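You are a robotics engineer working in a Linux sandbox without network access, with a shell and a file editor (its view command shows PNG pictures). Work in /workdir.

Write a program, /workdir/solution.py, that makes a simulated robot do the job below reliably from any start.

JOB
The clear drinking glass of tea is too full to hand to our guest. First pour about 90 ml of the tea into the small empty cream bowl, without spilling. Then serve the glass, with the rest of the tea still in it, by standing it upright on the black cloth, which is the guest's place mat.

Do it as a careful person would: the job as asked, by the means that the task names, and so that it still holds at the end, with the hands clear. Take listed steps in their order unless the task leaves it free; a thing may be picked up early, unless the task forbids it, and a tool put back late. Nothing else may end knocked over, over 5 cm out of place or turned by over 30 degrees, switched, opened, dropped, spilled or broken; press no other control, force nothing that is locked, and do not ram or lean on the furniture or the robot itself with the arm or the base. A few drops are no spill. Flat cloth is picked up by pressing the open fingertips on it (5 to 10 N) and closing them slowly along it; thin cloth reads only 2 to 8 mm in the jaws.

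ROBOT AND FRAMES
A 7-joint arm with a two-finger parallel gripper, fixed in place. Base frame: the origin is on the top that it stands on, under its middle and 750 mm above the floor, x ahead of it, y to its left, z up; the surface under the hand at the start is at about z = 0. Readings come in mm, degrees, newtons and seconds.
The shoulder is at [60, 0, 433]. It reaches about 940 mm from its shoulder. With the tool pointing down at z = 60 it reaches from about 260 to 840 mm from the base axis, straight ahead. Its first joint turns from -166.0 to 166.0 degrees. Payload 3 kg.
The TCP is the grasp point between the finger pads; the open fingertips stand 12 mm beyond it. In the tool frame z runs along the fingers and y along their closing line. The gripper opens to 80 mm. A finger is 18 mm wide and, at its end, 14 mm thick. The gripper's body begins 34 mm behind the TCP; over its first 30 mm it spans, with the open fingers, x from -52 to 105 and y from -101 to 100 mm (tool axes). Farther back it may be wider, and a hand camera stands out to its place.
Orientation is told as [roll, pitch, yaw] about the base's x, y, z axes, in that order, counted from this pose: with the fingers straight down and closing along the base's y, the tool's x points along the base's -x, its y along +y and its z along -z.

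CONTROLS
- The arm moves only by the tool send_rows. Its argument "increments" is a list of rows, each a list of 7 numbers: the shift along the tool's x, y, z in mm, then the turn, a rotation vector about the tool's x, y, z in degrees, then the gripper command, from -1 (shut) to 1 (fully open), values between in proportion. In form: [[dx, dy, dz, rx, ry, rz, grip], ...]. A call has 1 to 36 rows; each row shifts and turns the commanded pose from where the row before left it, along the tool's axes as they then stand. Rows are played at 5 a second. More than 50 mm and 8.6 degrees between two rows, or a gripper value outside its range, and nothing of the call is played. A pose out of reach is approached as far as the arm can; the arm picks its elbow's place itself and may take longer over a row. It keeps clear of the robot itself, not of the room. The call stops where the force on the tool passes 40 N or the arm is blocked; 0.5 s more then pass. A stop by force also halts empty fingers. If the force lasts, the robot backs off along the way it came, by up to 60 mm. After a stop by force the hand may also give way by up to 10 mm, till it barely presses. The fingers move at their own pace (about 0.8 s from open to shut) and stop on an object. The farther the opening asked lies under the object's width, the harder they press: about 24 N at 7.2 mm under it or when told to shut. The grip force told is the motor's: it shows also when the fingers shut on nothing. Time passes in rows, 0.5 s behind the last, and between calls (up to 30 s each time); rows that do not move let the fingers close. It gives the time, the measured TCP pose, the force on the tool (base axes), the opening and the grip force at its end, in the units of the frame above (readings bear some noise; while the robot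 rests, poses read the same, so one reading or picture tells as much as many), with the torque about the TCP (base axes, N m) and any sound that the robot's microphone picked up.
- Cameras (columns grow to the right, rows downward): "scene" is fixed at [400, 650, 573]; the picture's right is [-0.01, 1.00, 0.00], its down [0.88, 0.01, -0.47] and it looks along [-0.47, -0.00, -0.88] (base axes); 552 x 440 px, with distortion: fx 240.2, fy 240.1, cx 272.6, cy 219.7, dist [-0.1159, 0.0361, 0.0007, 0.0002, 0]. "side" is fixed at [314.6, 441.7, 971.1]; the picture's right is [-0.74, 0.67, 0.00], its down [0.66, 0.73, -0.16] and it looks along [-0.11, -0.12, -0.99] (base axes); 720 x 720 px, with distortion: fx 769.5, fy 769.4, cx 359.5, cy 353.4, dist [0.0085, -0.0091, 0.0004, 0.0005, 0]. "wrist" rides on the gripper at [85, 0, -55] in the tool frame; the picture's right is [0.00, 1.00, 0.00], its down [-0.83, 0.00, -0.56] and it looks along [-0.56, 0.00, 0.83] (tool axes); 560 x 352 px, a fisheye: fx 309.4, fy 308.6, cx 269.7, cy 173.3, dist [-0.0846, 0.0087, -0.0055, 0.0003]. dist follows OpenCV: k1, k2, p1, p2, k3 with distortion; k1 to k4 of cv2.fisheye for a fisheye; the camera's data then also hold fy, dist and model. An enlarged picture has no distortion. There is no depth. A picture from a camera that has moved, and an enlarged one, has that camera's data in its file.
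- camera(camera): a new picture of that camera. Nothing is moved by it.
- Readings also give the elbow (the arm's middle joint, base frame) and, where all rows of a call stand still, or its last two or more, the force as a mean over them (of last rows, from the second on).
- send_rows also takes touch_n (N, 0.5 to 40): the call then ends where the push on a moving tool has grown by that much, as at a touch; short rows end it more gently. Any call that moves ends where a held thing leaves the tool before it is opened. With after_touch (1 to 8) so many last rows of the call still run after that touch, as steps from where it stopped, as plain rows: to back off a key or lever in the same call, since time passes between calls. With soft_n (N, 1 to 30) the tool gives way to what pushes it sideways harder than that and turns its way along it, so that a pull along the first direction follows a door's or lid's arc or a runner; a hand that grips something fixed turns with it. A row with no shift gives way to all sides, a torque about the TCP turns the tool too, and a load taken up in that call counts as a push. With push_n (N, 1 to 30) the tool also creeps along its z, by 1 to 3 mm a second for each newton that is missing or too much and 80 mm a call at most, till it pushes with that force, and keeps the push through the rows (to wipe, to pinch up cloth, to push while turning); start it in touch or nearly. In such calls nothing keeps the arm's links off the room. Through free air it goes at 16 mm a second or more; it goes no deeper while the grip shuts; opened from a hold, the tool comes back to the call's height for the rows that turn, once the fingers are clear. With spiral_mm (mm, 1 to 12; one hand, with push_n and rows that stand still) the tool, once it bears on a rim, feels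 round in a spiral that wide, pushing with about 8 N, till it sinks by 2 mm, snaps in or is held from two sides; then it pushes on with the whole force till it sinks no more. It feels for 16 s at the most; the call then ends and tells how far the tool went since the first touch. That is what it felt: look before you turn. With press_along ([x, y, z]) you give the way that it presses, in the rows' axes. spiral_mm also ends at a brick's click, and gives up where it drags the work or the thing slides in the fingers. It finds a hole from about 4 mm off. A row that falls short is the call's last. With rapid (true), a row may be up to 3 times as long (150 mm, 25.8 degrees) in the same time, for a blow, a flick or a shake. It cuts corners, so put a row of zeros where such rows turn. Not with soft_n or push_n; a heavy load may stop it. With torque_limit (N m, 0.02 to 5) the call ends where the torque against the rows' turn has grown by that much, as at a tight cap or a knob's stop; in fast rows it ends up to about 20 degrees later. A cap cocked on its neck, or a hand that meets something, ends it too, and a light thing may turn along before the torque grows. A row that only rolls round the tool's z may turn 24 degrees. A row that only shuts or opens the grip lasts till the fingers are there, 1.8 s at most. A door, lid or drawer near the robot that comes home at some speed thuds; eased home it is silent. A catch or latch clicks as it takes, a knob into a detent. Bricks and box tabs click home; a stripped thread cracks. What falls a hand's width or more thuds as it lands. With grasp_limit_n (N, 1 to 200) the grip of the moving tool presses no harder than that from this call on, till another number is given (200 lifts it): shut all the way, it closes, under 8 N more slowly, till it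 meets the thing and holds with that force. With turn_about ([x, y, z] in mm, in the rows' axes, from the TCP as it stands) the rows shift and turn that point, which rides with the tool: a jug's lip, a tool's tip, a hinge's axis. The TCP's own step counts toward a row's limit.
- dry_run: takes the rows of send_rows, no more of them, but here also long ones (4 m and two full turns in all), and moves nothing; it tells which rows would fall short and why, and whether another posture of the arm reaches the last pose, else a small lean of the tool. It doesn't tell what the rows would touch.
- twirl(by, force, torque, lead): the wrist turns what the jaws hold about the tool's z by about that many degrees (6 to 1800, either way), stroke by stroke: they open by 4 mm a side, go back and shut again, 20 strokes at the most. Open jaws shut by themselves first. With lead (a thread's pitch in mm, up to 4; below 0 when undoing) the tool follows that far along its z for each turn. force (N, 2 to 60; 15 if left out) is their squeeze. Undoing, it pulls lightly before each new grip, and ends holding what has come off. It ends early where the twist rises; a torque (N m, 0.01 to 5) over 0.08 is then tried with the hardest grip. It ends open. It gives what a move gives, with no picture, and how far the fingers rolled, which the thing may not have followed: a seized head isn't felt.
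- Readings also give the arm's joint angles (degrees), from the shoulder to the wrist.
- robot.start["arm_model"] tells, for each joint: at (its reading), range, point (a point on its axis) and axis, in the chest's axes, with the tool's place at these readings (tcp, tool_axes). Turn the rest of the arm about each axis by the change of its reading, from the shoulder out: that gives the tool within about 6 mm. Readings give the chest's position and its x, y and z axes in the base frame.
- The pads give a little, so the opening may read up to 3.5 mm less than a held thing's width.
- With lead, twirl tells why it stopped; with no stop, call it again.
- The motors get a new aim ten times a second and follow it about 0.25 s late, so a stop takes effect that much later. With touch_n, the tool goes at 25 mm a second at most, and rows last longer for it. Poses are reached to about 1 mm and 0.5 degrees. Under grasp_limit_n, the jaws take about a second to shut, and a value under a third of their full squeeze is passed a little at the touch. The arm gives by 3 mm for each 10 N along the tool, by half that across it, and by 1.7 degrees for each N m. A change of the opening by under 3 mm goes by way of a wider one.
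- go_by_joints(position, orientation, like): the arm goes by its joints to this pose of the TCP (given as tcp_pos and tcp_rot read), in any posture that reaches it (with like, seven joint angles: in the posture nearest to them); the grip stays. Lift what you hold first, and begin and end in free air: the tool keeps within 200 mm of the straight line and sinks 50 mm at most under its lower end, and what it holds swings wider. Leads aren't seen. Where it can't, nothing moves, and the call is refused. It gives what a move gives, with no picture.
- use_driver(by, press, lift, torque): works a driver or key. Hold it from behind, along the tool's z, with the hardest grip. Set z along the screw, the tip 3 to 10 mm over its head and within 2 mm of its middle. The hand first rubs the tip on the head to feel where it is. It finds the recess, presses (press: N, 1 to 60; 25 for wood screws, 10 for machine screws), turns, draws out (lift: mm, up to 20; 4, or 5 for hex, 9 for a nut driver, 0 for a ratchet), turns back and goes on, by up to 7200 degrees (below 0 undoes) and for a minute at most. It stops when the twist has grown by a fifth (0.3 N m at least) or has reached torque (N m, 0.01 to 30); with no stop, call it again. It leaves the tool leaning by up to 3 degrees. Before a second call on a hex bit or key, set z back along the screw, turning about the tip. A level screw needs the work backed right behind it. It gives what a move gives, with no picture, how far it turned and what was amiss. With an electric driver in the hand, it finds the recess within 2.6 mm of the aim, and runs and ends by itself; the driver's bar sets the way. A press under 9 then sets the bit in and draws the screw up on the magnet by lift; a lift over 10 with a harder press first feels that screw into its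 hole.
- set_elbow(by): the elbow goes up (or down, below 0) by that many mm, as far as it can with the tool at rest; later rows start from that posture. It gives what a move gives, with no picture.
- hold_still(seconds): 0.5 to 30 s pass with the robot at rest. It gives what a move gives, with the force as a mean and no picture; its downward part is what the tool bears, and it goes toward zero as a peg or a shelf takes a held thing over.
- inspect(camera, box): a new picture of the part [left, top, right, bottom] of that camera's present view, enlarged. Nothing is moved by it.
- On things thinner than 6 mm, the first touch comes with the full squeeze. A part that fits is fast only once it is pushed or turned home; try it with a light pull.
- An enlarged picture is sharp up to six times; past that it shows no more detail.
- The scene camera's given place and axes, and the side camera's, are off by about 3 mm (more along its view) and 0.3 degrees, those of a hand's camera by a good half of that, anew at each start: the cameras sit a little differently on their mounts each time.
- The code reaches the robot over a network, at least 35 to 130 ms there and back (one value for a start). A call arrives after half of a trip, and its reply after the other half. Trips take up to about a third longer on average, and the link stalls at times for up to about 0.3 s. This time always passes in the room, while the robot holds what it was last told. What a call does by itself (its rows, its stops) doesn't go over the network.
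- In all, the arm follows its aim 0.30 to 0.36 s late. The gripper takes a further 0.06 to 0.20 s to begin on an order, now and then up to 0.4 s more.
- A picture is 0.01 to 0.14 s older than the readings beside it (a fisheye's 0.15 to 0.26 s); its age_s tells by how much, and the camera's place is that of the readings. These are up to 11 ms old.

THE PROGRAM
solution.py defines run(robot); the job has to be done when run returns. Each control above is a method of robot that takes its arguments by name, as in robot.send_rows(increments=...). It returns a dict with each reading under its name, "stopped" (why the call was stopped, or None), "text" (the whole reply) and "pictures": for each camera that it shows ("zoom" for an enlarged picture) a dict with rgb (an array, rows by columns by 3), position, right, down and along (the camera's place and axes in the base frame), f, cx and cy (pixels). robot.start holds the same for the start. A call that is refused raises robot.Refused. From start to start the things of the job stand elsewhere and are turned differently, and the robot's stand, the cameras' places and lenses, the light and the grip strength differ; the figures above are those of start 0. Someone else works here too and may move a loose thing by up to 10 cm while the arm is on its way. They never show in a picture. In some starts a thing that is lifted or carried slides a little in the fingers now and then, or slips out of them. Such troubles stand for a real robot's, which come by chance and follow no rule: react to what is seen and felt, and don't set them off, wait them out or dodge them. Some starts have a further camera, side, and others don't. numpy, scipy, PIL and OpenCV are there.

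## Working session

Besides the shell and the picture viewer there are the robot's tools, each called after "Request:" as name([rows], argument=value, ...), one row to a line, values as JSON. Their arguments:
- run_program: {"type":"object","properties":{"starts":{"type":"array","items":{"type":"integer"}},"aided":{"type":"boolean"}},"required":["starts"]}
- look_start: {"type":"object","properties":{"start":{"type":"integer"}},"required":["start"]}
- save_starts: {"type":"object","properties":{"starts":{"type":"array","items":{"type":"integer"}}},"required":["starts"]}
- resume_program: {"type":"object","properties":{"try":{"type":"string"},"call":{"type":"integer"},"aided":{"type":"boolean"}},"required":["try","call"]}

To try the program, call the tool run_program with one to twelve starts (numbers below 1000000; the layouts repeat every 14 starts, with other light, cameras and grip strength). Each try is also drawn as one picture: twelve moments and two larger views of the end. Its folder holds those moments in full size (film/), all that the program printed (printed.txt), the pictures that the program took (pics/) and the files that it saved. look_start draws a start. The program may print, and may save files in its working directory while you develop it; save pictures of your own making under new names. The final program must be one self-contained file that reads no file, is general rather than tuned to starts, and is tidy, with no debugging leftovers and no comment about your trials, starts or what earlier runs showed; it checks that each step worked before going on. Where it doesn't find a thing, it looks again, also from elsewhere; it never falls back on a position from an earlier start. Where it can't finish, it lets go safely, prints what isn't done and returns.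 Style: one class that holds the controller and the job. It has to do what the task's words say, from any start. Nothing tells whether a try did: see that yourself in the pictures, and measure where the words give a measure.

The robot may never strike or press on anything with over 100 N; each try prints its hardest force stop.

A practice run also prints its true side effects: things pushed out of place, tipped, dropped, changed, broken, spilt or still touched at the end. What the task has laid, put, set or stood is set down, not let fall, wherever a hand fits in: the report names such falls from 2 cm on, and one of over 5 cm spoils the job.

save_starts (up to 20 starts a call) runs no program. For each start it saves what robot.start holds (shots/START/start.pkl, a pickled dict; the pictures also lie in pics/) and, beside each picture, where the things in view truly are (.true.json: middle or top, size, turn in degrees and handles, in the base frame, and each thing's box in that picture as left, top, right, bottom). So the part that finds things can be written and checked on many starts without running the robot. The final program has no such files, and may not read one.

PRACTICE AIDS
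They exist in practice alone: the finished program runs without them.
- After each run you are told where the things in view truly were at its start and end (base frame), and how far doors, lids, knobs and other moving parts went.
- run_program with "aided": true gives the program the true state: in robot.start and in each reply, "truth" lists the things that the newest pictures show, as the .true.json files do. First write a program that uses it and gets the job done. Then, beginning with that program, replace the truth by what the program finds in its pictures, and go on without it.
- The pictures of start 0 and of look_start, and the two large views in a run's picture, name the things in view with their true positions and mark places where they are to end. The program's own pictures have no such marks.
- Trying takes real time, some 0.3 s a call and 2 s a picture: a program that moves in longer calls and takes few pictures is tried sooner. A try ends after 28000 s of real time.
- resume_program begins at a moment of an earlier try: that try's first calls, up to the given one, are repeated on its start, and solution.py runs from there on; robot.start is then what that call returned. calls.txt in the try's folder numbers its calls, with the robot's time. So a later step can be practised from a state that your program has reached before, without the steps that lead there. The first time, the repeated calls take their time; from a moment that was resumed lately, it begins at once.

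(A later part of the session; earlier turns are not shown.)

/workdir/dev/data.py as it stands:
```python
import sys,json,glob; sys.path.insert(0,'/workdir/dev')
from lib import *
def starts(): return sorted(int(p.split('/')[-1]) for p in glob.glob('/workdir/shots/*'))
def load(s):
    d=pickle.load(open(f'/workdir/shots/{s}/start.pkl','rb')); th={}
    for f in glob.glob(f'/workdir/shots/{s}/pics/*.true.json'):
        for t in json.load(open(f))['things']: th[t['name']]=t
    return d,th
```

```bash
cd /workdir; mkdir -p src; cat > src/a_head.py <<'E'
"""Pour about 90 ml of tea from the glass into the bowl, then stand the glass on the black cloth.

The glass is held from the side, with the hand level and its camera on top, and is tipped forward over the bowl.
Units are mm, degrees, newtons and seconds; places are in the base frame unless they are named otherwise.
"""
import warnings

import cv2
import numpy as np
from scipy import ndimage
from scipy.spatial.transform import Rotation

UP = np.array([0.0, 0.0, 1.0])
TOOL_DOWN = np.diag([-1.0, 1.0, -1.0])


class Unfinished(Exception):
    """A step of the job cannot be done."""


class TeaServer:
    # The things of the job. Rims are given by the middle line of their bead.
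    GLASS_RADIUS, GLASS_HEIGHT, GLASS_FOOT_RADIUS = 39.3, 92.0, 35.0
    GLASS_RIM_RADIUS, GLASS_RIM_HEIGHT, GLASS_BEAD = 37.9, 90.6, 1.4
    BOWL_RADIUS, BOWL_HEIGHT = 45.0, 46.0

    # The ground map.
    CELL, MAP_REACH = 5.0, 1060.0
    UNSEEN, WOOD, CLOTH, THING = 0, 1, 2, 3

    # The robot's own stand: a plate (lowest and highest corner) and a post (x, y, radius).
    PLATE = np.array([[-195.0, -140.0, 0.0], [158.0, 215.0, 102.0]])
    POST = (-158.0, 162.0, 48.0)

    def __init__(self, robot):
        self.robot = robot
        self.now = robot.start
        self.aim = self.pose()
        self.grip = 1.0
        self.cameras = [name for name in ("side", "scene", "wrist") if name in robot.start["pictures"]]

        model = robot.start["arm_model"]
        chest = np.array(robot.start["chest position"])
        chest_axes = np.array(robot.start["chest axes"])
        self.joint_zero = np.array(model["at"])
        self.joint_range = np.array(model["range"])
        self.joint_points = chest + np.array(model["point"]) @ chest_axes
        self.joint_axes = self.unit(np.array(model["axis"]) @ chest_axes)
        self.tool_point = chest + np.array(model["tcp"]) @ chest_axes
        self.tool_axes = (np.array(model["tool_axes"]) @ chest_axes).T
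        self.shoulder = self.joint_points[0]

        ticks = np.arange(-self.MAP_REACH, self.MAP_REACH + 1, self.CELL)
        self.cells = np.stack(np.meshgrid(ticks, ticks, indexing="ij"), -1) + self.shoulder[:2]
        self.ground = np.full(self.cells.shape[:2], self.UNSEEN)
        self.glass = self.bowl = None
        self.held = None

    # ------------------------------------------------------------------ geometry

    @staticmethod
    def unit(vectors):
        return vectors / np.maximum(np.linalg.norm(vectors, axis=-1, keepdims=True), 1e-9)

    @staticmethod
    def at_height(xy, z):
        xy = np.asarray(xy, float)[..., :2]
        return np.concatenate([xy, np.broadcast_to(np.asarray(z, float)[..., None], xy.shape[:-1] + (1,))], -1)

    @staticmethod
    def ahead(heading):
        angle = np.radians(heading)
        return np.stack([np.cos(angle), np.sin(angle), 0 * angle], -1)

    @classmethod
    def facing(cls, heading, dip=0.0):
        """Tool axes with the fingers along the heading, dipped below level, and the camera on top."""
        heading, dip = np.broadcast_arrays(np.asarray(heading, float), np.radians(dip))
        forward, cos, sin = cls.ahead(heading), np.cos(dip)[..., None], np.sin(dip)[..., None]
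        x, z = UP * cos + forward * sin, forward * cos - UP * sin
        return np.stack([x, np.cross(z, x), z], -1)

    def bearing(self, xy):
        """Direction of a place as seen from the shoulder."""
        offset = np.asarray(xy)[..., :2] - self.shoulder[:2]
        return np.degrees(np.arctan2(offset[..., 1], offset[..., 0]))

    def pose(self):
        turn = Rotation.from_euler("xyz", self.now["tcp_rot"], degrees=True).as_matrix()
        return np.array(self.now["tcp_pos"], float), turn @ TOOL_DOWN

    def joints(self):
        return np.array(self.now["joint angles"], float)

E
cat > src/b_arm.py <<'E'
    # ------------------------------------------------------------------ the arm's model

    def forward(self, joints):
        """TCP, tool axes, joint points and joint axes for a stack of joint angles."""
        turn = np.broadcast_to(np.eye(3), joints.shape[:-1] + (3, 3))
        shift = np.zeros(joints.shape[:-1] + (3,))
        points, axes = [], []
        for index, (point, axis) in enumerate(zip(self.joint_points, self.joint_axes)):
            points.append(turn @ point + shift)
            axes.append(turn @ axis)
            angle = np.radians(joints[..., index] - self.joint_zero[index])[..., None, None]
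            cross = np.cross(np.eye(3), axis)
            turn = turn @ (np.eye(3) + np.sin(angle) * cross + (1 - np.cos(angle)) * (cross @ cross))
            shift = points[-1] - turn @ point
        return turn @ self.tool_point + shift, turn @ self.tool_axes, np.stack(points, -2), np.stack(axes, -2)

    def solve(self, joints, position, axes, rounds):
        """Least joint motion from a stack of postures to a stack of poses, and by how much each pose is missed."""
        lever = 200.0
        low, high = self.joint_range.T
        for remaining in range(rounds, -1, -1):
            tcp, tool, points, joint_axes = self.forward(joints)
            twist = Rotation.from_matrix(axes @ tool.swapaxes(-1, -2)).as_rotvec()
            error = np.concatenate([position - tcp, twist * lever], -1)
            miss = np.linalg.norm(error, axis=-1)
            if remaining == 0 or miss.max() < 0.2:
                break
            jacobian = np.concatenate([np.cross(joint_axes, tcp[:, None] - points), joint_axes * lever], -1)
            damping = (20 + 5 * miss)[:, None, None] * np.eye(6)
            for _ in range(2):
                gram = jacobian.swapaxes(1, 2) @ jacobian + damping
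                step = np.degrees(jacobian @ np.linalg.solve(gram, error[..., None]))[..., 0]
                stuck = ((joints <= low) & (step < 0)) | ((joints >= high) & (step > 0))
                jacobian = jacobian * ~stuck[..., None]
            step *= np.minimum(1, 25 / np.maximum(np.abs(step).max(-1, keepdims=True), 1e-9))
            joints = np.clip(joints + step, low, high)
        return joints, miss

    def balls(self, joints):
        """Centres and radii of balls that cover the forearm, the wrist and the hand."""
        tcp, tool, points, axes = self.forward(joints)
        elbow, wrist = points[..., 3, :], points[..., 4, :]
        forearm, wrist_axis = axes[..., 4, :], axes[..., 5, :]
        balls = [(elbow + axes[..., 3, :] * side, 62) for side in (-50, 50)]
        balls += [(wrist - forearm * back, 58) for back in (330, 270, 210)]
        balls += [(wrist - forearm * back + wrist_axis * side, 48) for back in (140, 70) for side in (-60, 60)]
        balls += [(wrist + wrist_axis * side, 54) for side in (-70, 0, 70)]
        hand = [(0, 0, z, 48) for z in (-230, -195, -160, -130)] + [(44, 0, -207, 50), (0, -65, -125, 30)]
        hand += [(0, y, z, 30) for y in (-75, -38, 0, 38, 75) for z in (-60, -85)] + [(0, 85, -110, 24)]
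        hand += [(-32, 0, -55, 20), (85, 0, -60, 25)] + [(0, y, z, 15) for y in (-52, 52) for z in (-25, 0)]
        balls += [(tcp + tool @ np.array(ball[:3], float), ball[3]) for ball in hand]
        return np.stack([centre for centre, _ in balls], -2), np.array([radius for _, radius in balls], float)

E
cat > src/c_see.py <<'E'
    # ------------------------------------------------------------------ pictures

    @staticmethod
    def project(picture, points):
        """Pixel places of points; points out of the camera's field are put far outside the picture."""
        offset = np.asarray(points, float) - picture["position"]
        x, y, z = (offset @ picture[axis] for axis in ("right", "down", "along"))
        k = picture.get("dist")
        spread = np.hypot(x, y) + 1e-9
        angle = np.arctan2(spread, z)
        if picture.get("model") == "fisheye":
            scale = angle * (1 + sum(k[i] * angle ** (2 * i + 2) for i in range(4))) / spread
            u, v = x * scale, y * scale
        else:
            u, v = x / np.maximum(z, 1e-3), y / np.maximum(z, 1e-3)
            if k is not None:
                r2 = np.minimum(u * u + v * v, 9.0)
                scale = 1 + k[0] * r2 + k[1] * r2 ** 2 + k[4] * r2 ** 3
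                u, v = (u * scale + 2 * k[2] * u * v + k[3] * (r2 + 2 * u * u),
                        v * scale + 2 * k[3] * u * v + k[2] * (r2 + 2 * v * v))
        pixels = np.stack([picture["f"] * u + picture["cx"], picture.get("fy", picture["f"]) * v + picture["cy"]], -1)
        return np.where((angle < 1.0)[..., None], pixels, -1e4)

    @staticmethod
    def inside(picture, pixels):
        rows, columns = picture["rgb"].shape[:2]
        return (pixels >= 1).all(-1) & (pixels[..., 0] <= columns - 2) & (pixels[..., 1] <= rows - 2)

    @staticmethod
    def sample(image, pixels):
        pixels = pixels.astype(np.float32)
        return cv2.remap(image, pixels[..., 0], pixels[..., 1], cv2.INTER_LINEAR, borderMode=cv2.BORDER_REPLICATE)

    @staticmethod
    def tones(picture, blur):
        """Per pixel, in logarithms: brightness, red over green and green over blue."""
        log = np.log(cv2.GaussianBlur(picture["rgb"].astype(np.float32), (0, 0), blur) + 4)
        return np.dstack([log.mean(-1), log[..., 0] - log[..., 1], log[..., 1] - log[..., 2]])

    def in_sight(self, picture, points):
        """Which points the picture shows, unhidden by the arm and by what it holds."""
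        seen = self.inside(picture, self.project(picture, points))
        centres, radii = self.balls(self.joints())
        if self.held is not None:
            position, axes = self.pose()
            centres = np.vstack([centres, [position + axes @ (self.held - [drop, 0, 0]) for drop in (10, 40, 70)]])
            radii = np.append(radii, [42, 42, 42])
        rays = self.unit(points[seen] - picture["position"])
        clear = np.ones(len(rays), bool)
        for centre, radius in zip(centres - picture["position"], radii):
            distance = np.linalg.norm(centre)
            if distance > radius + 10:
                clear &= rays @ centre < np.sqrt(distance ** 2 - radius ** 2)
        seen[seen] = clear
        return seen

    def from_above(self, picture, heights):
        """The picture laid onto the map at each height: tones relative to the desk's wood, and where they are valid."""
        tones = self.tones(picture, 0.8)
        reach = np.linalg.norm(self.cells - self.shoulder[:2], axis=-1)
        layers, wood = [], None
        for height in heights:
            points = self.at_height(self.cells, height)
            layer = self.sample(tones, self.project(picture, points))
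            seen = self.in_sight(picture, points) & (reach < self.MAP_REACH)
            if wood is None:
                brown = layer[seen & (layer[..., 1] > 0.1) & (layer[..., 2] > 0.15) & (layer[..., 0] > 3.3)]
                if len(brown) < 500:
                    return None
                warmth = brown[:, 1] + brown[:, 2]
                wood = np.median(brown[warmth >= np.median(warmth)], axis=0)
            layers.append((layer - wood, seen))
        return layers

    def disc(self, radius):
        ticks = np.arange(-int(radius / self.CELL), int(radius / self.CELL) + 1) * self.CELL
        return (np.hypot(*np.meshgrid(ticks, ticks)) <= radius).astype(np.uint8)

    def blobs(self, likeness, seen, radius, gap):
        """Round patches of the map that are like a thing while their surroundings are not: (score, place) pairs."""
        def total(values, size):
            return cv2.filter2D((values * seen).astype(np.float32), -1, self.disc(size).astype(np.float32))

        outer, inner = radius + gap + 20, radius + gap
        middle = total(likeness, radius) / np.maximum(total(1.0, radius), 0.75 * self.disc(radius).sum())
        around = (total(likeness, outer) - total(likeness, inner)) / (total(1.0, outer) - total(1.0, inner) + 1)
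        score = cv2.GaussianBlur(middle - 1.5 * around, (0, 0), 1.0)
        peaks = (score == ndimage.maximum_filter(score, 15)) & (score > 0.2)
        return list(zip(score[peaks], self.cells[peaks]))

    def survey(self, pictures):
        """Update the ground map from fresh pictures, and list the places that look like the glass and the bowl."""
        wood, cloth, covered = (np.zeros(self.ground.shape, bool) for _ in range(3))
        hints = {"glass": [], "bowl": []}
        for name, picture in pictures.items():
            layers = self.from_above(picture, (0, 35, 50))
            if layers is None:
                continue
            (light, red, green), seen = np.moveaxis(layers[0][0], -1, 0), layers[0][1]
            wood |= seen & (np.abs(red) < 0.15) & (np.abs(green) < 0.2) & (light > -0.9) & (light < 0.6)
            cloth |= seen & (red < -0.17) & (green < -0.27) & (light < -0.1)
            covered |= seen

            (light, red, green), seen = np.moveaxis(layers[1][0], -1, 0), layers[1][1]
            cream = (light > 0.05) & (red < -0.14) & (red > -0.36) & (green < -0.07) & (green > -0.33)
            hints["bowl"] += [(score, place, name) for score, place in self.blobs(cream, seen, 40, 25)]

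            (light, red, green), seen = np.moveaxis(layers[2][0], -1, 0), layers[2][1]
            tea = np.clip((-light - 0.2) / 0.5, 0, 1) * np.clip((red + 0.2) / 0.15, 0, 1)
            tea *= np.clip(0.5 + 2.5 * (red - green), 0, 1)
            hints["glass"] += [(score, place, name) for score, place in self.blobs(tea, seen, 28, 32)]

        self.ground[covered & ((self.ground == self.UNSEEN) | (len(pictures) > 1))] = self.THING
        self.ground[cloth] = self.CLOTH
        self.ground[wood] = self.WOOD
        return {thing: sorted(found, key=lambda hint: -hint[0]) for thing, found in hints.items()}

    def cloth(self):
        """The map's cells that belong to the place mat: the largest broad black patch beside the robot's stand."""
        low, high = self.PLATE[0, :2] - 15, self.PLATE[1, :2] + 15
        stand = ((self.cells > low) & (self.cells < high)).all(-1)
        black = ((self.ground == self.CLOTH) & ~stand).astype(np.uint8)
        black = cv2.morphologyEx(black, cv2.MORPH_CLOSE, self.disc(7.5))
        labels, count = ndimage.label(cv2.morphologyEx(black, cv2.MORPH_OPEN, self.disc(60)))
        if count == 0:
            return None
        core = labels == 1 + np.argmax(np.bincount(labels.ravel())[1:])
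        if core.sum() * self.CELL ** 2 < 30000:
            return None
        return (cv2.dilate(core.astype(np.uint8), self.disc(50)) & black).astype(bool)

E
cat > dev/t_coarse.py <<'E'
from data import *
exec(open('/workdir/src/a_head.py').read()+open('/workdir/src/b_arm.py').read()+open('/workdir/src/c_see.py').read())
class Rb: pass
ims=[]
for s in starts():
    d,th=load(s); r=Rb(); r.start=d; g=np.array(th['brush water glass']['centre'][:2]);b=np.array(th['brush bowl']['centre'][:2]);c=np.array(th['work cloth']['centre'][:2])
    t=TeaServer(r); P={k:v for k,v in d['pictures'].items() if k!='side' or len(sys.argv)>1}
    t0=time.time(); H=t.survey(P); line=f'{s:3d} '
    for k,x in(('glass',g),('bowl',b)):
        good=[(i,round(float(h[0]),2),h[2][:2],int(np.linalg.norm(h[1]-x))) for i,h in enumerate(H[k]) if np.linalg.norm(h[1]-x)<40]
        bad=[round(float(h[0]),2) for h in H[k] if np.linalg.norm(h[1]-x)>=40][:2]
        line+=f'{k} {good[:1]} {bad} '
    m=t.cloth(); line+=str(None if m is None else ((t.cells[m].mean(0)-c).round(),int(m.sum()*25/1000)))
    print(line)
    im=np.array([[90,90,90],[60,110,160],[0,0,0],[255,255,255]],np.uint8)[t.ground]
    if m is not None: im[m]=(120,0,0)
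    ims.append(im[130:350,212:] if s%14!=13 else im[200:420,40:253])
cv2.imwrite('m.png',np.vstack([np.hstack(ims[i*8:i*8+8]) for i in range(4)]))
E
cd dev; python3 t_coarse.py
```

```text
  0 glass [(0, 0.9, 'sc', 7)] [0.31, 0.29] bowl [(0, 0.91, 'wr', 21)] [0.74, 0.73] (array([13., -2.]), 93)
  1 glass [(0, 0.98, 'sc', 3)] [0.31, 0.28] bowl [(0, 0.97, 'wr', 1)] [0.82, 0.59] (array([16., -6.]), 92)
  2 glass [(0, 0.96, 'sc', 2)] [0.4, 0.37] bowl [(0, 0.81, 'wr', 12)] [0.78, 0.69] (array([14., -1.]), 91)
  3 glass [(0, 0.94, 'sc', 10)] [0.43, 0.29] bowl [(0, 0.97, 'wr', 5)] [0.64, 0.61] (array([26., -5.]), 89)
  4 glass [(0, 0.98, 'sc', 5)] [0.41, 0.34] bowl [(0, 0.98, 'wr', 4)] [0.67, 0.54] (array([16., -2.]), 90)
  5 glass [(0, 0.96, 'sc', 7)] [0.56, 0.31] bowl [(0, 0.91, 'wr', 10)] [0.73, 0.7] (array([16.,  1.]), 90)
  6 glass [(0, 0.96, 'sc', 6)] [0.33, 0.32] bowl [(0, 0.97, 'wr', 5)] [0.8, 0.62] (array([18., -6.]), 88)
  7 glass [(0, 0.96, 'sc', 6)] [0.52, 0.4] bowl [(1, 0.9, 'sc', 6)] [0.92, 0.67] (array([16.,  0.]), 91)
  8 glass [(0, 0.99, 'sc', 5)] [0.41, 0.37] bowl [(0, 0.92, 'wr', 5)] [0.9, 0.83] (array([19.,  0.]), 91)
  9 glass [(0, 0.98, 'sc', 5)] [0.38, 0.31] bowl [(0, 0.92, 'sc', 9)] [0.84, 0.66] (array([21., -1.]), 90)
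 10 glass [(0, 0.95, 'sc', 6)] [0.34, 0.33] bowl [(1, 0.62, 'wr', 2)] [0.75, 0.58] (array([14., -4.]), 93)
 11 glass [(0, 0.98, 'sc', 9)] [0.24, 0.23] bowl [(1, 0.9, 'wr', 3)] [0.94, 0.72] (array([12.,  2.]), 93)
 12 glass [(0, 0.93, 'sc', 4)] [0.46, 0.43] bowl [(0, 0.97, 'wr', 3)] [0.79, 0.67] (array([19., -2.]), 89)
 13 glass [] [0.75, 0.7] bowl [(0, 0.99, 'sc', 4)] [0.55, 0.54] (array([ -4., -15.]), 92)
 14 glass [(0, 0.98, 'sc', 11)] [0.28, 0.27] bowl [(0, 0.89, 'sc', 11)] [0.83, 0.82] (array([ 18., -10.]), 91)
 15 glass [(0, 0.95, 'sc', 12)] [0.27, 0.25] bowl [(0, 0.98, 'sc', 5)] [0.84, 0.66] (array([23., -4.]), 89)
 16 glass [(0, 0.95, 'sc', 12)] [0.27, 0.25] bowl [(0, 0.96, 'sc', 2)] [0.69, 0.66] (array([21., -0.]), 88)
 17 glass [(0, 0.96, 'sc', 6)] [0.44, 0.28] bowl [(0, 0.89, 'sc', 12)] [0.71, 0.68] (array([20., -3.]), 91)
 18 glass [(0, 0.97, 'sc', 13)] [0.38, 0.25] bowl [(0, 0.97, 'sc', 10)] [0.94, 0.58] (array([23., -8.]), 89)
 19 glass [(0, 0.96, 'sc', 6)] [0.27, 0.24] bowl [(0, 0.97, 'sc', 1)] [0.61, 0.47] (array([17., -5.]), 89)
 20 glass [(0, 0.96, 'sc', 14)] [0.46, 0.35] bowl [(0, 0.99, 'wr', 3)] [0.64, 0.48] (array([11.,  0.]), 93)
 21 glass [(0, 0.95, 'sc', 14)] [0.26, 0.26] bowl [(0, 0.97, 'sc', 5)] [0.85, 0.67] (array([23., -3.]), 88)
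 22 glass [(0, 0.97, 'sc', 9)] [0.25, 0.24] bowl [(0, 0.99, 'wr', 4)] [0.96, 0.84] (array([18., -4.]), 91)
 23 glass [(0, 0.95, 'sc', 4)] [0.38, 0.28] bowl [(0, 0.81, 'sc', 8)] [0.7, 0.66] (array([17., -4.]), 92)
 24 glass [(0, 0.93, 'sc', 3)] [0.44, 0.27] bowl [(0, 0.96, 'wr', 6)] [0.6, 0.54] (array([20., -5.]), 90)
 25 glass [(0, 0.97, 'sc', 5)] [0.38, 0.29] bowl [(0, 0.78, 'sc', 7)] [0.65, 0.63] (array([15., -6.]), 91)
 26 glass [(0, 0.95, 'sc', 8)] [0.26, 0.24] bowl [(0, 0.79, 'sc', 8)] [0.53, 0.47] (array([49., 31.]), 70)
 27 glass [(0, 0.78, 'sc', 5)] [0.56, 0.43] bowl [(0, 0.99, 'sc', 7)] [0.72, 0.6] (array([ 5., -8.]), 92)
 28 glass [(0, 0.57, 'sc', 3)] [0.34, 0.32] bowl [(0, 0.85, 'wr', 4)] [0.79, 0.65] (array([15., -4.]), 92)
 29 glass [(0, 0.92, 'sc', 12)] [0.42, 0.28] bowl [(0, 0.94, 'sc', 8)] [0.64, 0.62] (array([17., -5.]), 90)
 30 glass [(0, 0.98, 'sc', 8)] [0.52, 0.42] bowl [(0, 0.9, 'wr', 12)] [0.66, 0.64] (array([13., -3.]), 91)
 31 glass [(0, 0.9, 'sc', 10)] [0.49, 0.27] bowl [(0, 0.87, 'sc', 12)] [0.65, 0.6] (array([18., -0.]), 91)
 32 glass [(0, 0.99, 'sc', 3)] [0.39, 0.31] bowl [(0, 0.8, 'wr', 10)] [0.64, 0.63] (array([11.,  1.]), 92)
 33 glass [(0, 0.96, 'sc', 10)] [0.31, 0.26] bowl [(0, 0.99, 'wr', 5)] [0.63, 0.5] (array([20., -5.]), 87)
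 34 glass [(0, 0.97, 'sc', 6)] [0.43, 0.28] bowl [(0, 0.72, 'wr', 5)] [0.65, 0.64] (array([16., -5.]), 91)
 35 glass [(0, 0.94, 'sc', 10)] [0.34, 0.26] bowl [(0, 0.96, 'sc', 5)] [0.52, 0.49] (array([20.,  1.]), 90)
 36 glass [(0, 0.97, 'sc', 4)] [0.38, 0.37] bowl [(0, 0.77, 'wr', 3)] [0.61, 0.53] (array([16., -2.]), 90)
 37 glass [(0, 0.97, 'sc', 10)] [0.29, 0.26] bowl [(0, 0.9, 'sc', 4)] [0.9, 0.66] (array([12., -1.]), 92)
 38 glass [(0, 0.97, 'sc', 4)] [0.51, 0.42] bowl [(0, 0.91, 'sc', 7)] [0.68, 0.64] (array([19., -3.]), 90)
 39 glass [(0, 0.95, 'sc', 7)] [0.33, 0.27] bowl [(0, 0.99, 'wr', 4)] [0.68, 0.64] (array([17.,  1.]), 89)
 40 glass [(0, 0.95, 'sc', 8)] [0.38, 0.37] bowl [(1, 0.59, 'sc', 7)] [0.62, 0.58] (array([20.,  1.]), 90)
 41 glass [(0, 0.64, 'sc', 19)] [0.51, 0.42] bowl [(0, 0.99, 'sc', 4)] [0.78, 0.61] (array([ -1., -10.]), 95)
 42 glass [(0, 0.97, 'sc', 6)] [0.44, 0.41] bowl [(0, 0.85, 'wr', 6)] [0.74, 0.5] (array([15., -4.]), 92)
 43 glass [(0, 0.98, 'sc', 3)] [0.45, 0.4] bowl [(0, 0.99, 'wr', 10)] [0.67, 0.56] (array([12., -5.]), 92)
 44 glass [(0, 0.99, 'sc', 2)] [0.34, 0.23] bowl [(0, 0.97, 'wr', 8)] [0.65, 0.61] (array([ 9., -2.]), 92)
 45 glass [(0, 0.97, 'sc', 15)] [0.23, 0.21] bowl [(0, 0.99, 'wr', 1)] [0.62, 0.55] (array([25.,  0.]), 87)
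 46 glass [(0, 0.97, 'sc', 5)] [0.49, 0.33] bowl [(0, 0.99, 'wr', 1)] [0.94, 0.69] (array([18., -4.]), 90)
 47 glass [(0, 0.97, 'sc', 6)] [0.42, 0.31] bowl [(0, 0.91, 'sc', 12)] [0.9, 0.71] (array([20., -7.]), 89)
 48 glass [(0, 0.96, 'sc', 6)] [0.4, 0.24] bowl [(0, 0.79, 'wr', 12)] [0.56, 0.47] (array([17., -3.]), 91)
 49 glass [(0, 0.93, 'sc', 1)] [0.49, 0.31] bowl [(0, 0.99, 'wr', 6)] [0.65, 0.62] (array([17., -4.]), 90)
 50 glass [(0, 0.98, 'sc', 1)] [0.42, 0.25] bowl [(0, 0.87, 'sc', 2)] [0.83, 0.72] (array([17., -5.]), 91)
 51 glass [(0, 0.97, 'sc', 6)] [0.22, 0.22] bowl [(0, 0.92, 'wr', 6)] [0.66, 0.62] (array([21., -4.]), 89)
 52 glass [(0, 0.93, 'sc', 6)] [0.4, 0.26] bowl [(0, 0.93, 'wr', 6)] [0.6, 0.52] (array([16., -3.]), 90)
 53 glass [(0, 0.93, 'sc', 4)] [0.41, 0.29] bowl [(0, 0.99, 'wr', 7)] [0.92, 0.76] (array([15., -5.]), 91)
 54 glass [(0, 0.94, 'sc', 7)] [0.43, 0.28] bowl [(0, 0.94, 'sc', 6)] [0.86, 0.79] (array([19., -2.]), 88)
 55 glass [] [0.75, 0.74] bowl [(0, 0.99, 'sc', 8)] [0.61, 0.57] (array([ -3., -12.]), 92)
 68 glass [(0, 0.92, 'sc', 3)] [0.7, 0.47] bowl [(0, 0.78, 'wr', 4)] [0.7, 0.5] (array([20.,  5.]), 89)
 69 glass [(0, 0.77, 'sc', 5)] [0.39, 0.3] bowl [(0, 0.94, 'sc', 16)] [0.61, 0.53] (array([ 0., -6.]), 94)
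 83 glass [(0, 0.81, 'sc', 10)] [0.45, 0.4] bowl [(0, 0.99, 'wr', 4)] [0.5, 0.46] (array([-5., -9.]), 92)
 97 glass [(0, 0.8, 'sc', 5)] [0.43, 0.28] bowl [(0, 0.99, 'sc', 2)] [0.61, 0.55] (array([  2., -13.]), 92)
```

View /workdir/dev/m.png

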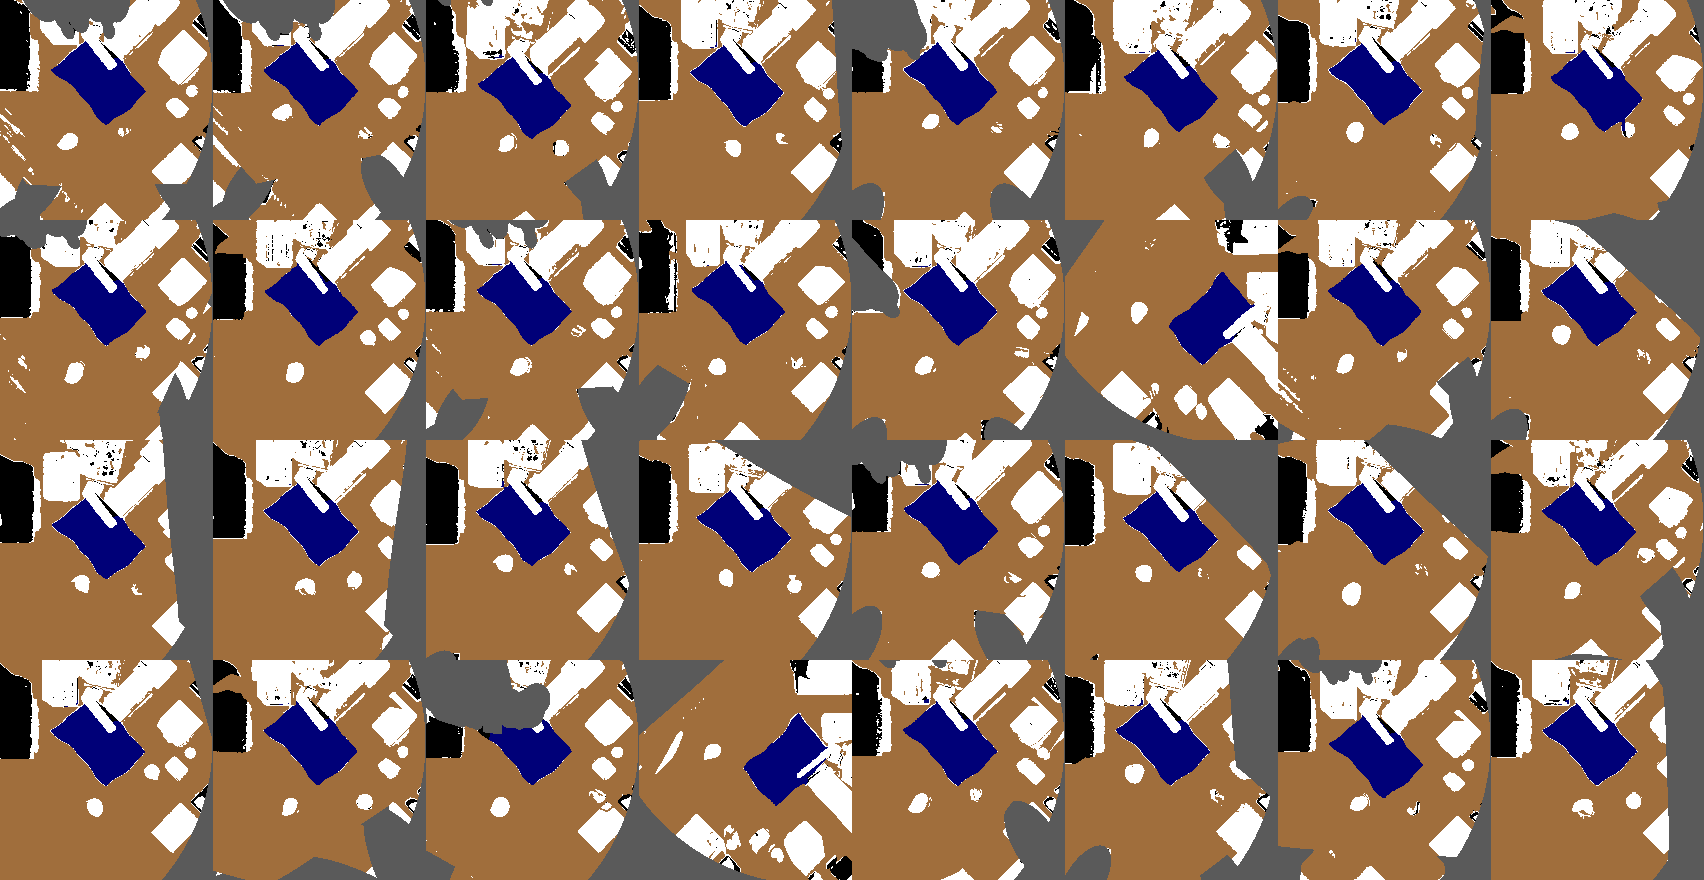

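```bash
cd /workdir; python3 - <<'E'
s=open('src/a_head.py').read()
s=s.replace('''    # The ground map.''','''    # The hold: the TCP's height on the glass, and how far beyond the TCP the glass's axis lies.
    GRASP_HEIGHT, GRASP_DEPTH = 59.0, 6.5
    # Heights of the TCP for looking and for carrying, and how far behind the glass's axis it comes down and goes up.
    HOVER_HEIGHT, CARRY_HEIGHT, STAND_OFF = 230.0, 132.0, 55.0

    # The pour: the lip stays this far short of the bowl's middle, and the glass this far over the bowl's rim.
    LIP_SHORT, LIP_GAP = 14.0, 7.0

    # The ground map.''')
s=s.replace('''    def pose(self):''','''    @staticmethod
    def stance(position, heading, dip=0.0):
        """A pose without roll as five numbers: the TCP's place, the heading and the dip."""
        position = np.asarray(position, float)
        return np.stack(np.broadcast_arrays(*np.moveaxis(position, -1, 0), heading, dip), -1)

    def between(self, start, end, shares):
        """Stances on the way from start to end, on an arc round the shoulder."""
        shares = np.reshape(shares, (-1,) + (1,) * (np.ndim(end) - 1))
        start, end = np.broadcast_arrays(start, end)

        def blend(first, last):
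            return first + (last - first) * shares

        def blend_angle(first, last):
            return blend(first, first + (last - first + 180) % 360 - 180)

        reach = blend(*(np.linalg.norm(stance[..., :2] - self.shoulder[:2], axis=-1) for stance in (start, end)))
        xy = (self.shoulder + reach[..., None] * self.ahead(blend_angle(self.bearing(start), self.bearing(end))))
        return self.stance(self.at_height(xy, blend(start[..., 2], end[..., 2])),
                           blend_angle(start[..., 3], end[..., 3]), blend(start[..., 4], end[..., 4]))

    def aimed(self):
        """The stance that the arm was last told to take."""
        position, axes = self.aim
        forward = np.cross(UP, axes[:, 1])
        dip = np.arctan2(axes[:, 0] @ forward, axes[:, 0] @ UP)
        return self.stance(position, np.degrees(np.arctan2(forward[1], forward[0])), np.degrees(dip))

    def pose(self):''')
open('src/a_head.py','w').write(s)
E
cat > src/e_plan.py <<'E'
    # ------------------------------------------------------------------ planning

    def clutter_distance(self):
        """For each cell of the map, the distance to things other than the glass, the bowl and the cloth."""
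        clutter = self.ground != self.WOOD
        cloth = self.cloth()
        if cloth is not None:
            clutter &= ~cv2.dilate(cloth.astype(np.uint8), self.disc(10)).astype(bool)
        for place in (self.glass, self.bowl):
            clutter &= np.linalg.norm(self.cells - place[:2], axis=-1) > 75
        clutter = cv2.morphologyEx(clutter.astype(np.uint8), cv2.MORPH_OPEN, self.disc(10))
        return ndimage.distance_transform_edt(clutter == 0) * self.CELL

    def on_map(self, layer, places):
        index = np.rint((places[..., :2] - self.cells[0, 0]) / self.CELL).astype(int).clip(0, len(layer) - 1)
        return layer[index[..., 0], index[..., 1]]

    def trouble(self, joints, clutter):
        """A cost for postures near the joints' ends, the robot's own body and the things on the desk."""
        centres, radii = self.balls(joints)

        def gap_to_column(distance, top):
            return (np.hypot(np.maximum(distance, 0), np.maximum(centres[..., 2] - top, 0)) - radii).min(-1)

        def gap_to_round(place, radius, top):
            return gap_to_column(np.linalg.norm(centres[..., :2] - place[:2], axis=-1) - radius, top)

        def near(gap, wanted):
            return np.maximum(1 - gap / wanted, 0) ** 2

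        plate = (np.linalg.norm(centres - centres.clip(*self.PLATE), axis=-1) - radii).min(-1)
        fixed = np.min([plate, gap_to_round(np.array(self.POST), self.POST[2], 2000),
                        gap_to_round(self.shoulder, 85, self.shoulder[2])], axis=0)
        bowl = gap_to_round(self.bowl, self.BOWL_RADIUS, self.BOWL_HEIGHT)
        margin = np.minimum(joints - self.joint_range[:, 0], self.joint_range[:, 1] - joints)
        return (8 * near(fixed, 45) + 8 * near(bowl, 25) + 3 * near(gap_to_column(self.on_map(clutter, centres), 60), 20)
                + 2 * near(margin, 16).sum(-1) + self.BARRED * ((fixed < 0) | (bowl < 0)))

    def rehearse(self, joints, stances, clutter):
        """Follow a stack of paths in the arm's model: the postures on the way, and each path's worst cost."""
        postures, worst = [], np.zeros(len(joints))
        for stance in stances:
            joints, miss = self.solve(joints, stance[:, :3], self.facing(stance[:, 3], stance[:, 4]), 6)
            worst = np.maximum(worst, self.trouble(joints, clutter) + 0.5 * miss + self.BARRED * (miss > 3))
            postures.append(joints)
        return np.array(postures), worst

    def through(self, *stances, steps=4):
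        shares = np.arange(1, steps + 1) / steps
        return np.concatenate([self.between(first, last, shares) for first, last in zip(stances, stances[1:])])

    def beside(self, place, heading, back, height):
        """The level stance with the TCP this far behind the axis of a glass at that place."""
        return self.stance(self.at_height(place, height) - back * self.ahead(heading), heading)

    def pouring(self, heading, tilt, back=0.0, lift=0.0, hold=None):
        """The stance that holds the glass at this tilt with its lip low over the bowl, or that far back and up."""
        centre, lean = hold or self.hold
        heading, tilt = np.broadcast_arrays(np.asarray(heading, float), np.asarray(tilt, float))
        axes = self.facing(heading, tilt - lean)
        lip = centre + self.GLASS_RADIUS * np.array([-np.sin(np.radians(lean)), 0, np.cos(np.radians(lean))])
        slope = np.radians(tilt) + np.arctan((self.GLASS_RADIUS - self.GLASS_FOOT_RADIUS) / self.GLASS_HEIGHT)
        over_rim = self.BOWL_HEIGHT + self.LIP_GAP + (self.BOWL_RADIUS - self.LIP_SHORT) / np.tan(slope)
        height = np.minimum(over_rim, self.BOWL_HEIGHT + self.LIP_GAP + self.GLASS_HEIGHT * np.cos(slope)) + lift
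        place = self.at_height(self.bowl, height) - (self.LIP_SHORT + back) * self.ahead(heading)
        return self.stance(place - axes @ lip, heading, tilt - lean)

    def over_bowl(self, heading):
        """The stance for looking at the bowl past the glass's lip, high enough to pass over the bowl."""
        return self.pouring(heading, self.LOOK_TILT, back=45, lift=38)

    def plan_grasp(self, postures, clutter):
        """For each start posture its best way to the glass: cost, heading, posture aloft and posture when lifted."""
        swings = np.arange(-75, 76, 5.0)
        joints = np.repeat(postures, len(swings), axis=0)
        heading = self.bearing(self.glass) + np.tile(swings, len(postures))
        aloft = self.beside(self.glass, heading, 2 * self.STAND_OFF, self.HOVER_HEIGHT)
        joints, _ = self.solve(joints, aloft[:, :3], self.facing(heading), 30)
        stops = [self.beside(self.glass, heading, back, height) for back, height in (
            (self.STAND_OFF, self.CARRY_HEIGHT), (self.STAND_OFF, self.GRASP_HEIGHT),
            (self.GRASP_DEPTH, self.GRASP_HEIGHT), (self.GRASP_DEPTH, self.CARRY_HEIGHT))]
        path, cost = self.rehearse(joints, self.through(aloft, *stops, steps=2), clutter)
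        cost += 0.3 * (np.abs(np.tile(swings, len(postures))) / 60) ** 2
        best = cost.reshape(len(postures), -1).argmin(1) + np.arange(len(postures)) * len(swings)
        return [(cost[i], heading[i], joints[i], path[-1, i]) for i in best]

    def plan_pour(self, joints, start, clutter):
        """The best heading for the pour: cost, heading and the posture afterwards."""
        swings = np.arange(-90, 91, 5.0)
        heading = self.bearing(self.bowl) + swings
        way = np.concatenate([self.through(start, self.over_bowl(heading), steps=10),
                              self.through(self.over_bowl(heading), self.pouring(heading, self.LOOK_TILT), steps=2)])
        there, cost = self.rehearse(np.tile(joints, (len(swings), 1)), way, clutter)
        tilts = np.arange(self.LOOK_TILT, 75, 6.0)
        tipping, tip_cost = self.rehearse(there[-1], [self.pouring(heading, tilt) for tilt in tilts], clutter)
        pace = np.abs(np.diff(tipping, axis=0)).max(axis=(0, 2)) / 6.0
        foot = self.on_map(clutter, self.bowl[:2] - 90 * self.ahead(heading)[:, :2])
        cost += tip_cost + 6 * np.maximum(pace - 1.6, 0) ** 2 + 3 * (foot < 45) + 0.3 * (swings / 60) ** 2
        best = cost.argmin()
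        return cost[best], heading[best], there[-3, best]

    def plan_serving(self, joints, start, clutter):
        """The best spot on the cloth and heading for standing the glass down: cost, spot and heading."""
        cloth = self.cloth()
        if cloth is None:
            raise Unfinished("the black cloth is not to be seen")
        free = cloth & (np.linalg.norm(self.cells - self.bowl[:2], axis=-1) > self.BOWL_RADIUS)
        room = ndimage.distance_transform_edt(free) * self.CELL
        middle = np.array(cv2.minAreaRect(self.cells[cloth].astype(np.float32))[0])
        spots = self.cells[::4, ::4][room[::4, ::4] >= min(75, room.max() - 15)]
        spots = spots[np.argsort(np.linalg.norm(spots - middle, axis=-1))[:20]]
        swings = np.tile(np.arange(-80, 81, 10.0), len(spots))
        spots = np.repeat(spots, len(swings) // len(spots), axis=0)
        heading = self.bearing(spots) + swings
        stops = [self.beside(spots, heading, back, height) for back, height in (
            (self.GRASP_DEPTH, self.CARRY_HEIGHT), (self.GRASP_DEPTH, self.GRASP_HEIGHT),
            (self.STAND_OFF, self.GRASP_HEIGHT), (self.STAND_OFF, self.HOVER_HEIGHT))]
        way = np.concatenate([self.through(start, stops[0], steps=8), self.through(*stops, steps=2)])
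        _, cost = self.rehearse(np.tile(joints, (len(spots), 1)), way, clutter)
        cost += 0.5 * (np.linalg.norm(spots - middle, axis=-1) / 50) ** 2 + 0.3 * (swings / 60) ** 2
        best = cost.argmin()
        return cost[best], spots[best], heading[best]

    def plan_posture(self):
        """The posture, with the wrist turned over, and the heading from which the whole job goes best."""
        clutter = self.clutter_distance()
        bearing = self.bearing(self.glass)
        seeds = np.array([[bearing - 0.8 * elbow, 45, elbow, 115, wrist, 70, 0]
                          for wrist in (-140, 140) for elbow in (-40, -20, 0, 20, 40)], float)
        plans = []
        for cost, heading, aloft, lifted in self.plan_grasp(seeds, clutter):
            if cost < self.BARRED:
                start = self.beside(self.glass, heading, self.GRASP_DEPTH, self.CARRY_HEIGHT)
                pour_cost, pour_heading, poured = self.plan_pour(lifted, start, clutter)
                serve_cost = self.plan_serving(poured, self.over_bowl(pour_heading), clutter)[0]
                plans.append((cost + pour_cost + serve_cost, heading, aloft))
        if not plans:
            raise Unfinished("the hand cannot get round the glass where it stands")
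        return min(plans, key=lambda plan: plan[0])[1:]

E
python3 - <<'E'
s=open('/workdir/src/a_head.py').read()
s=s.replace("    LIP_SHORT, LIP_GAP = 14.0, 7.0\n","    LIP_SHORT, LIP_GAP = 14.0, 7.0\n    LOOK_TILT = 28.0\n    BARRED = 100.0\n")
s=s.replace("        self.held = None\n","        self.held = None\n        self.hold = (np.array([self.GLASS_HEIGHT - self.GRASP_HEIGHT, 0.0, self.GRASP_DEPTH]), 0.0)\n")
open('/workdir/src/a_head.py','w').write(s)
E
cat > dev/t_plan.py <<'E'
from data import *
exec(''.join(open(f).read() for f in sorted(glob.glob('/workdir/src/[a-e]*.py'))))
np.set_printoptions(precision=0,suppress=True,linewidth=200)
class Rb: pass
rng=np.random.default_rng(1)
for s in range(14):
    d,th=load(s); r=Rb(); r.start=d; g=np.array(th['brush water glass']['centre'][:2]);b=np.array(th['brush bowl']['centre'][:2]);c=np.array(th['work cloth']['centre'][:2])
    t=TeaServer(r); t.survey(d['pictures']); t.glass=g;t.bowl=b
    t0=time.process_time()
    h,q=t.plan_posture(); dt=time.process_time()-t0; cl=t.clutter_distance()
    (c1,h1,qa,ql),=t.plan_grasp(q[None],cl)
    c2,h2,qp=t.plan_pour(ql,t.beside(g,h1,6.5,132),cl); c3,sp,h3=t.plan_serving(qp,t.over_bowl(h2),cl)
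    print(s,f'{dt:.1f}s grasp {c1:.2f} d{h1-t.bearing(g):.0f}',ql,f'pour {c2:.2f} d{h2-t.bearing(b):.0f}',qp,f'serve {c3:.2f} d{h3-t.bearing(sp):.0f}',sp-c)
E
cd dev; python3 t_plan.py
```

```text
Traceback (most recent call last):
  File "/workdir/dev/t_plan.py", line 10, in <module>
    h,q=t.plan_posture(); dt=time.process_time()-t0; cl=t.clutter_distance()
        ~~~~~~~~~~~~~~^^
  File "<string>", line 452, in plan_posture
  File "<string>", line 409, in plan_pour
  File "<string>", line 388, in over_bowl
  File "<string>", line 383, in pouring
  File "<string>", line 79, in at_height
ValueError: input operand has more dimensions than allowed by the axis remapping
```

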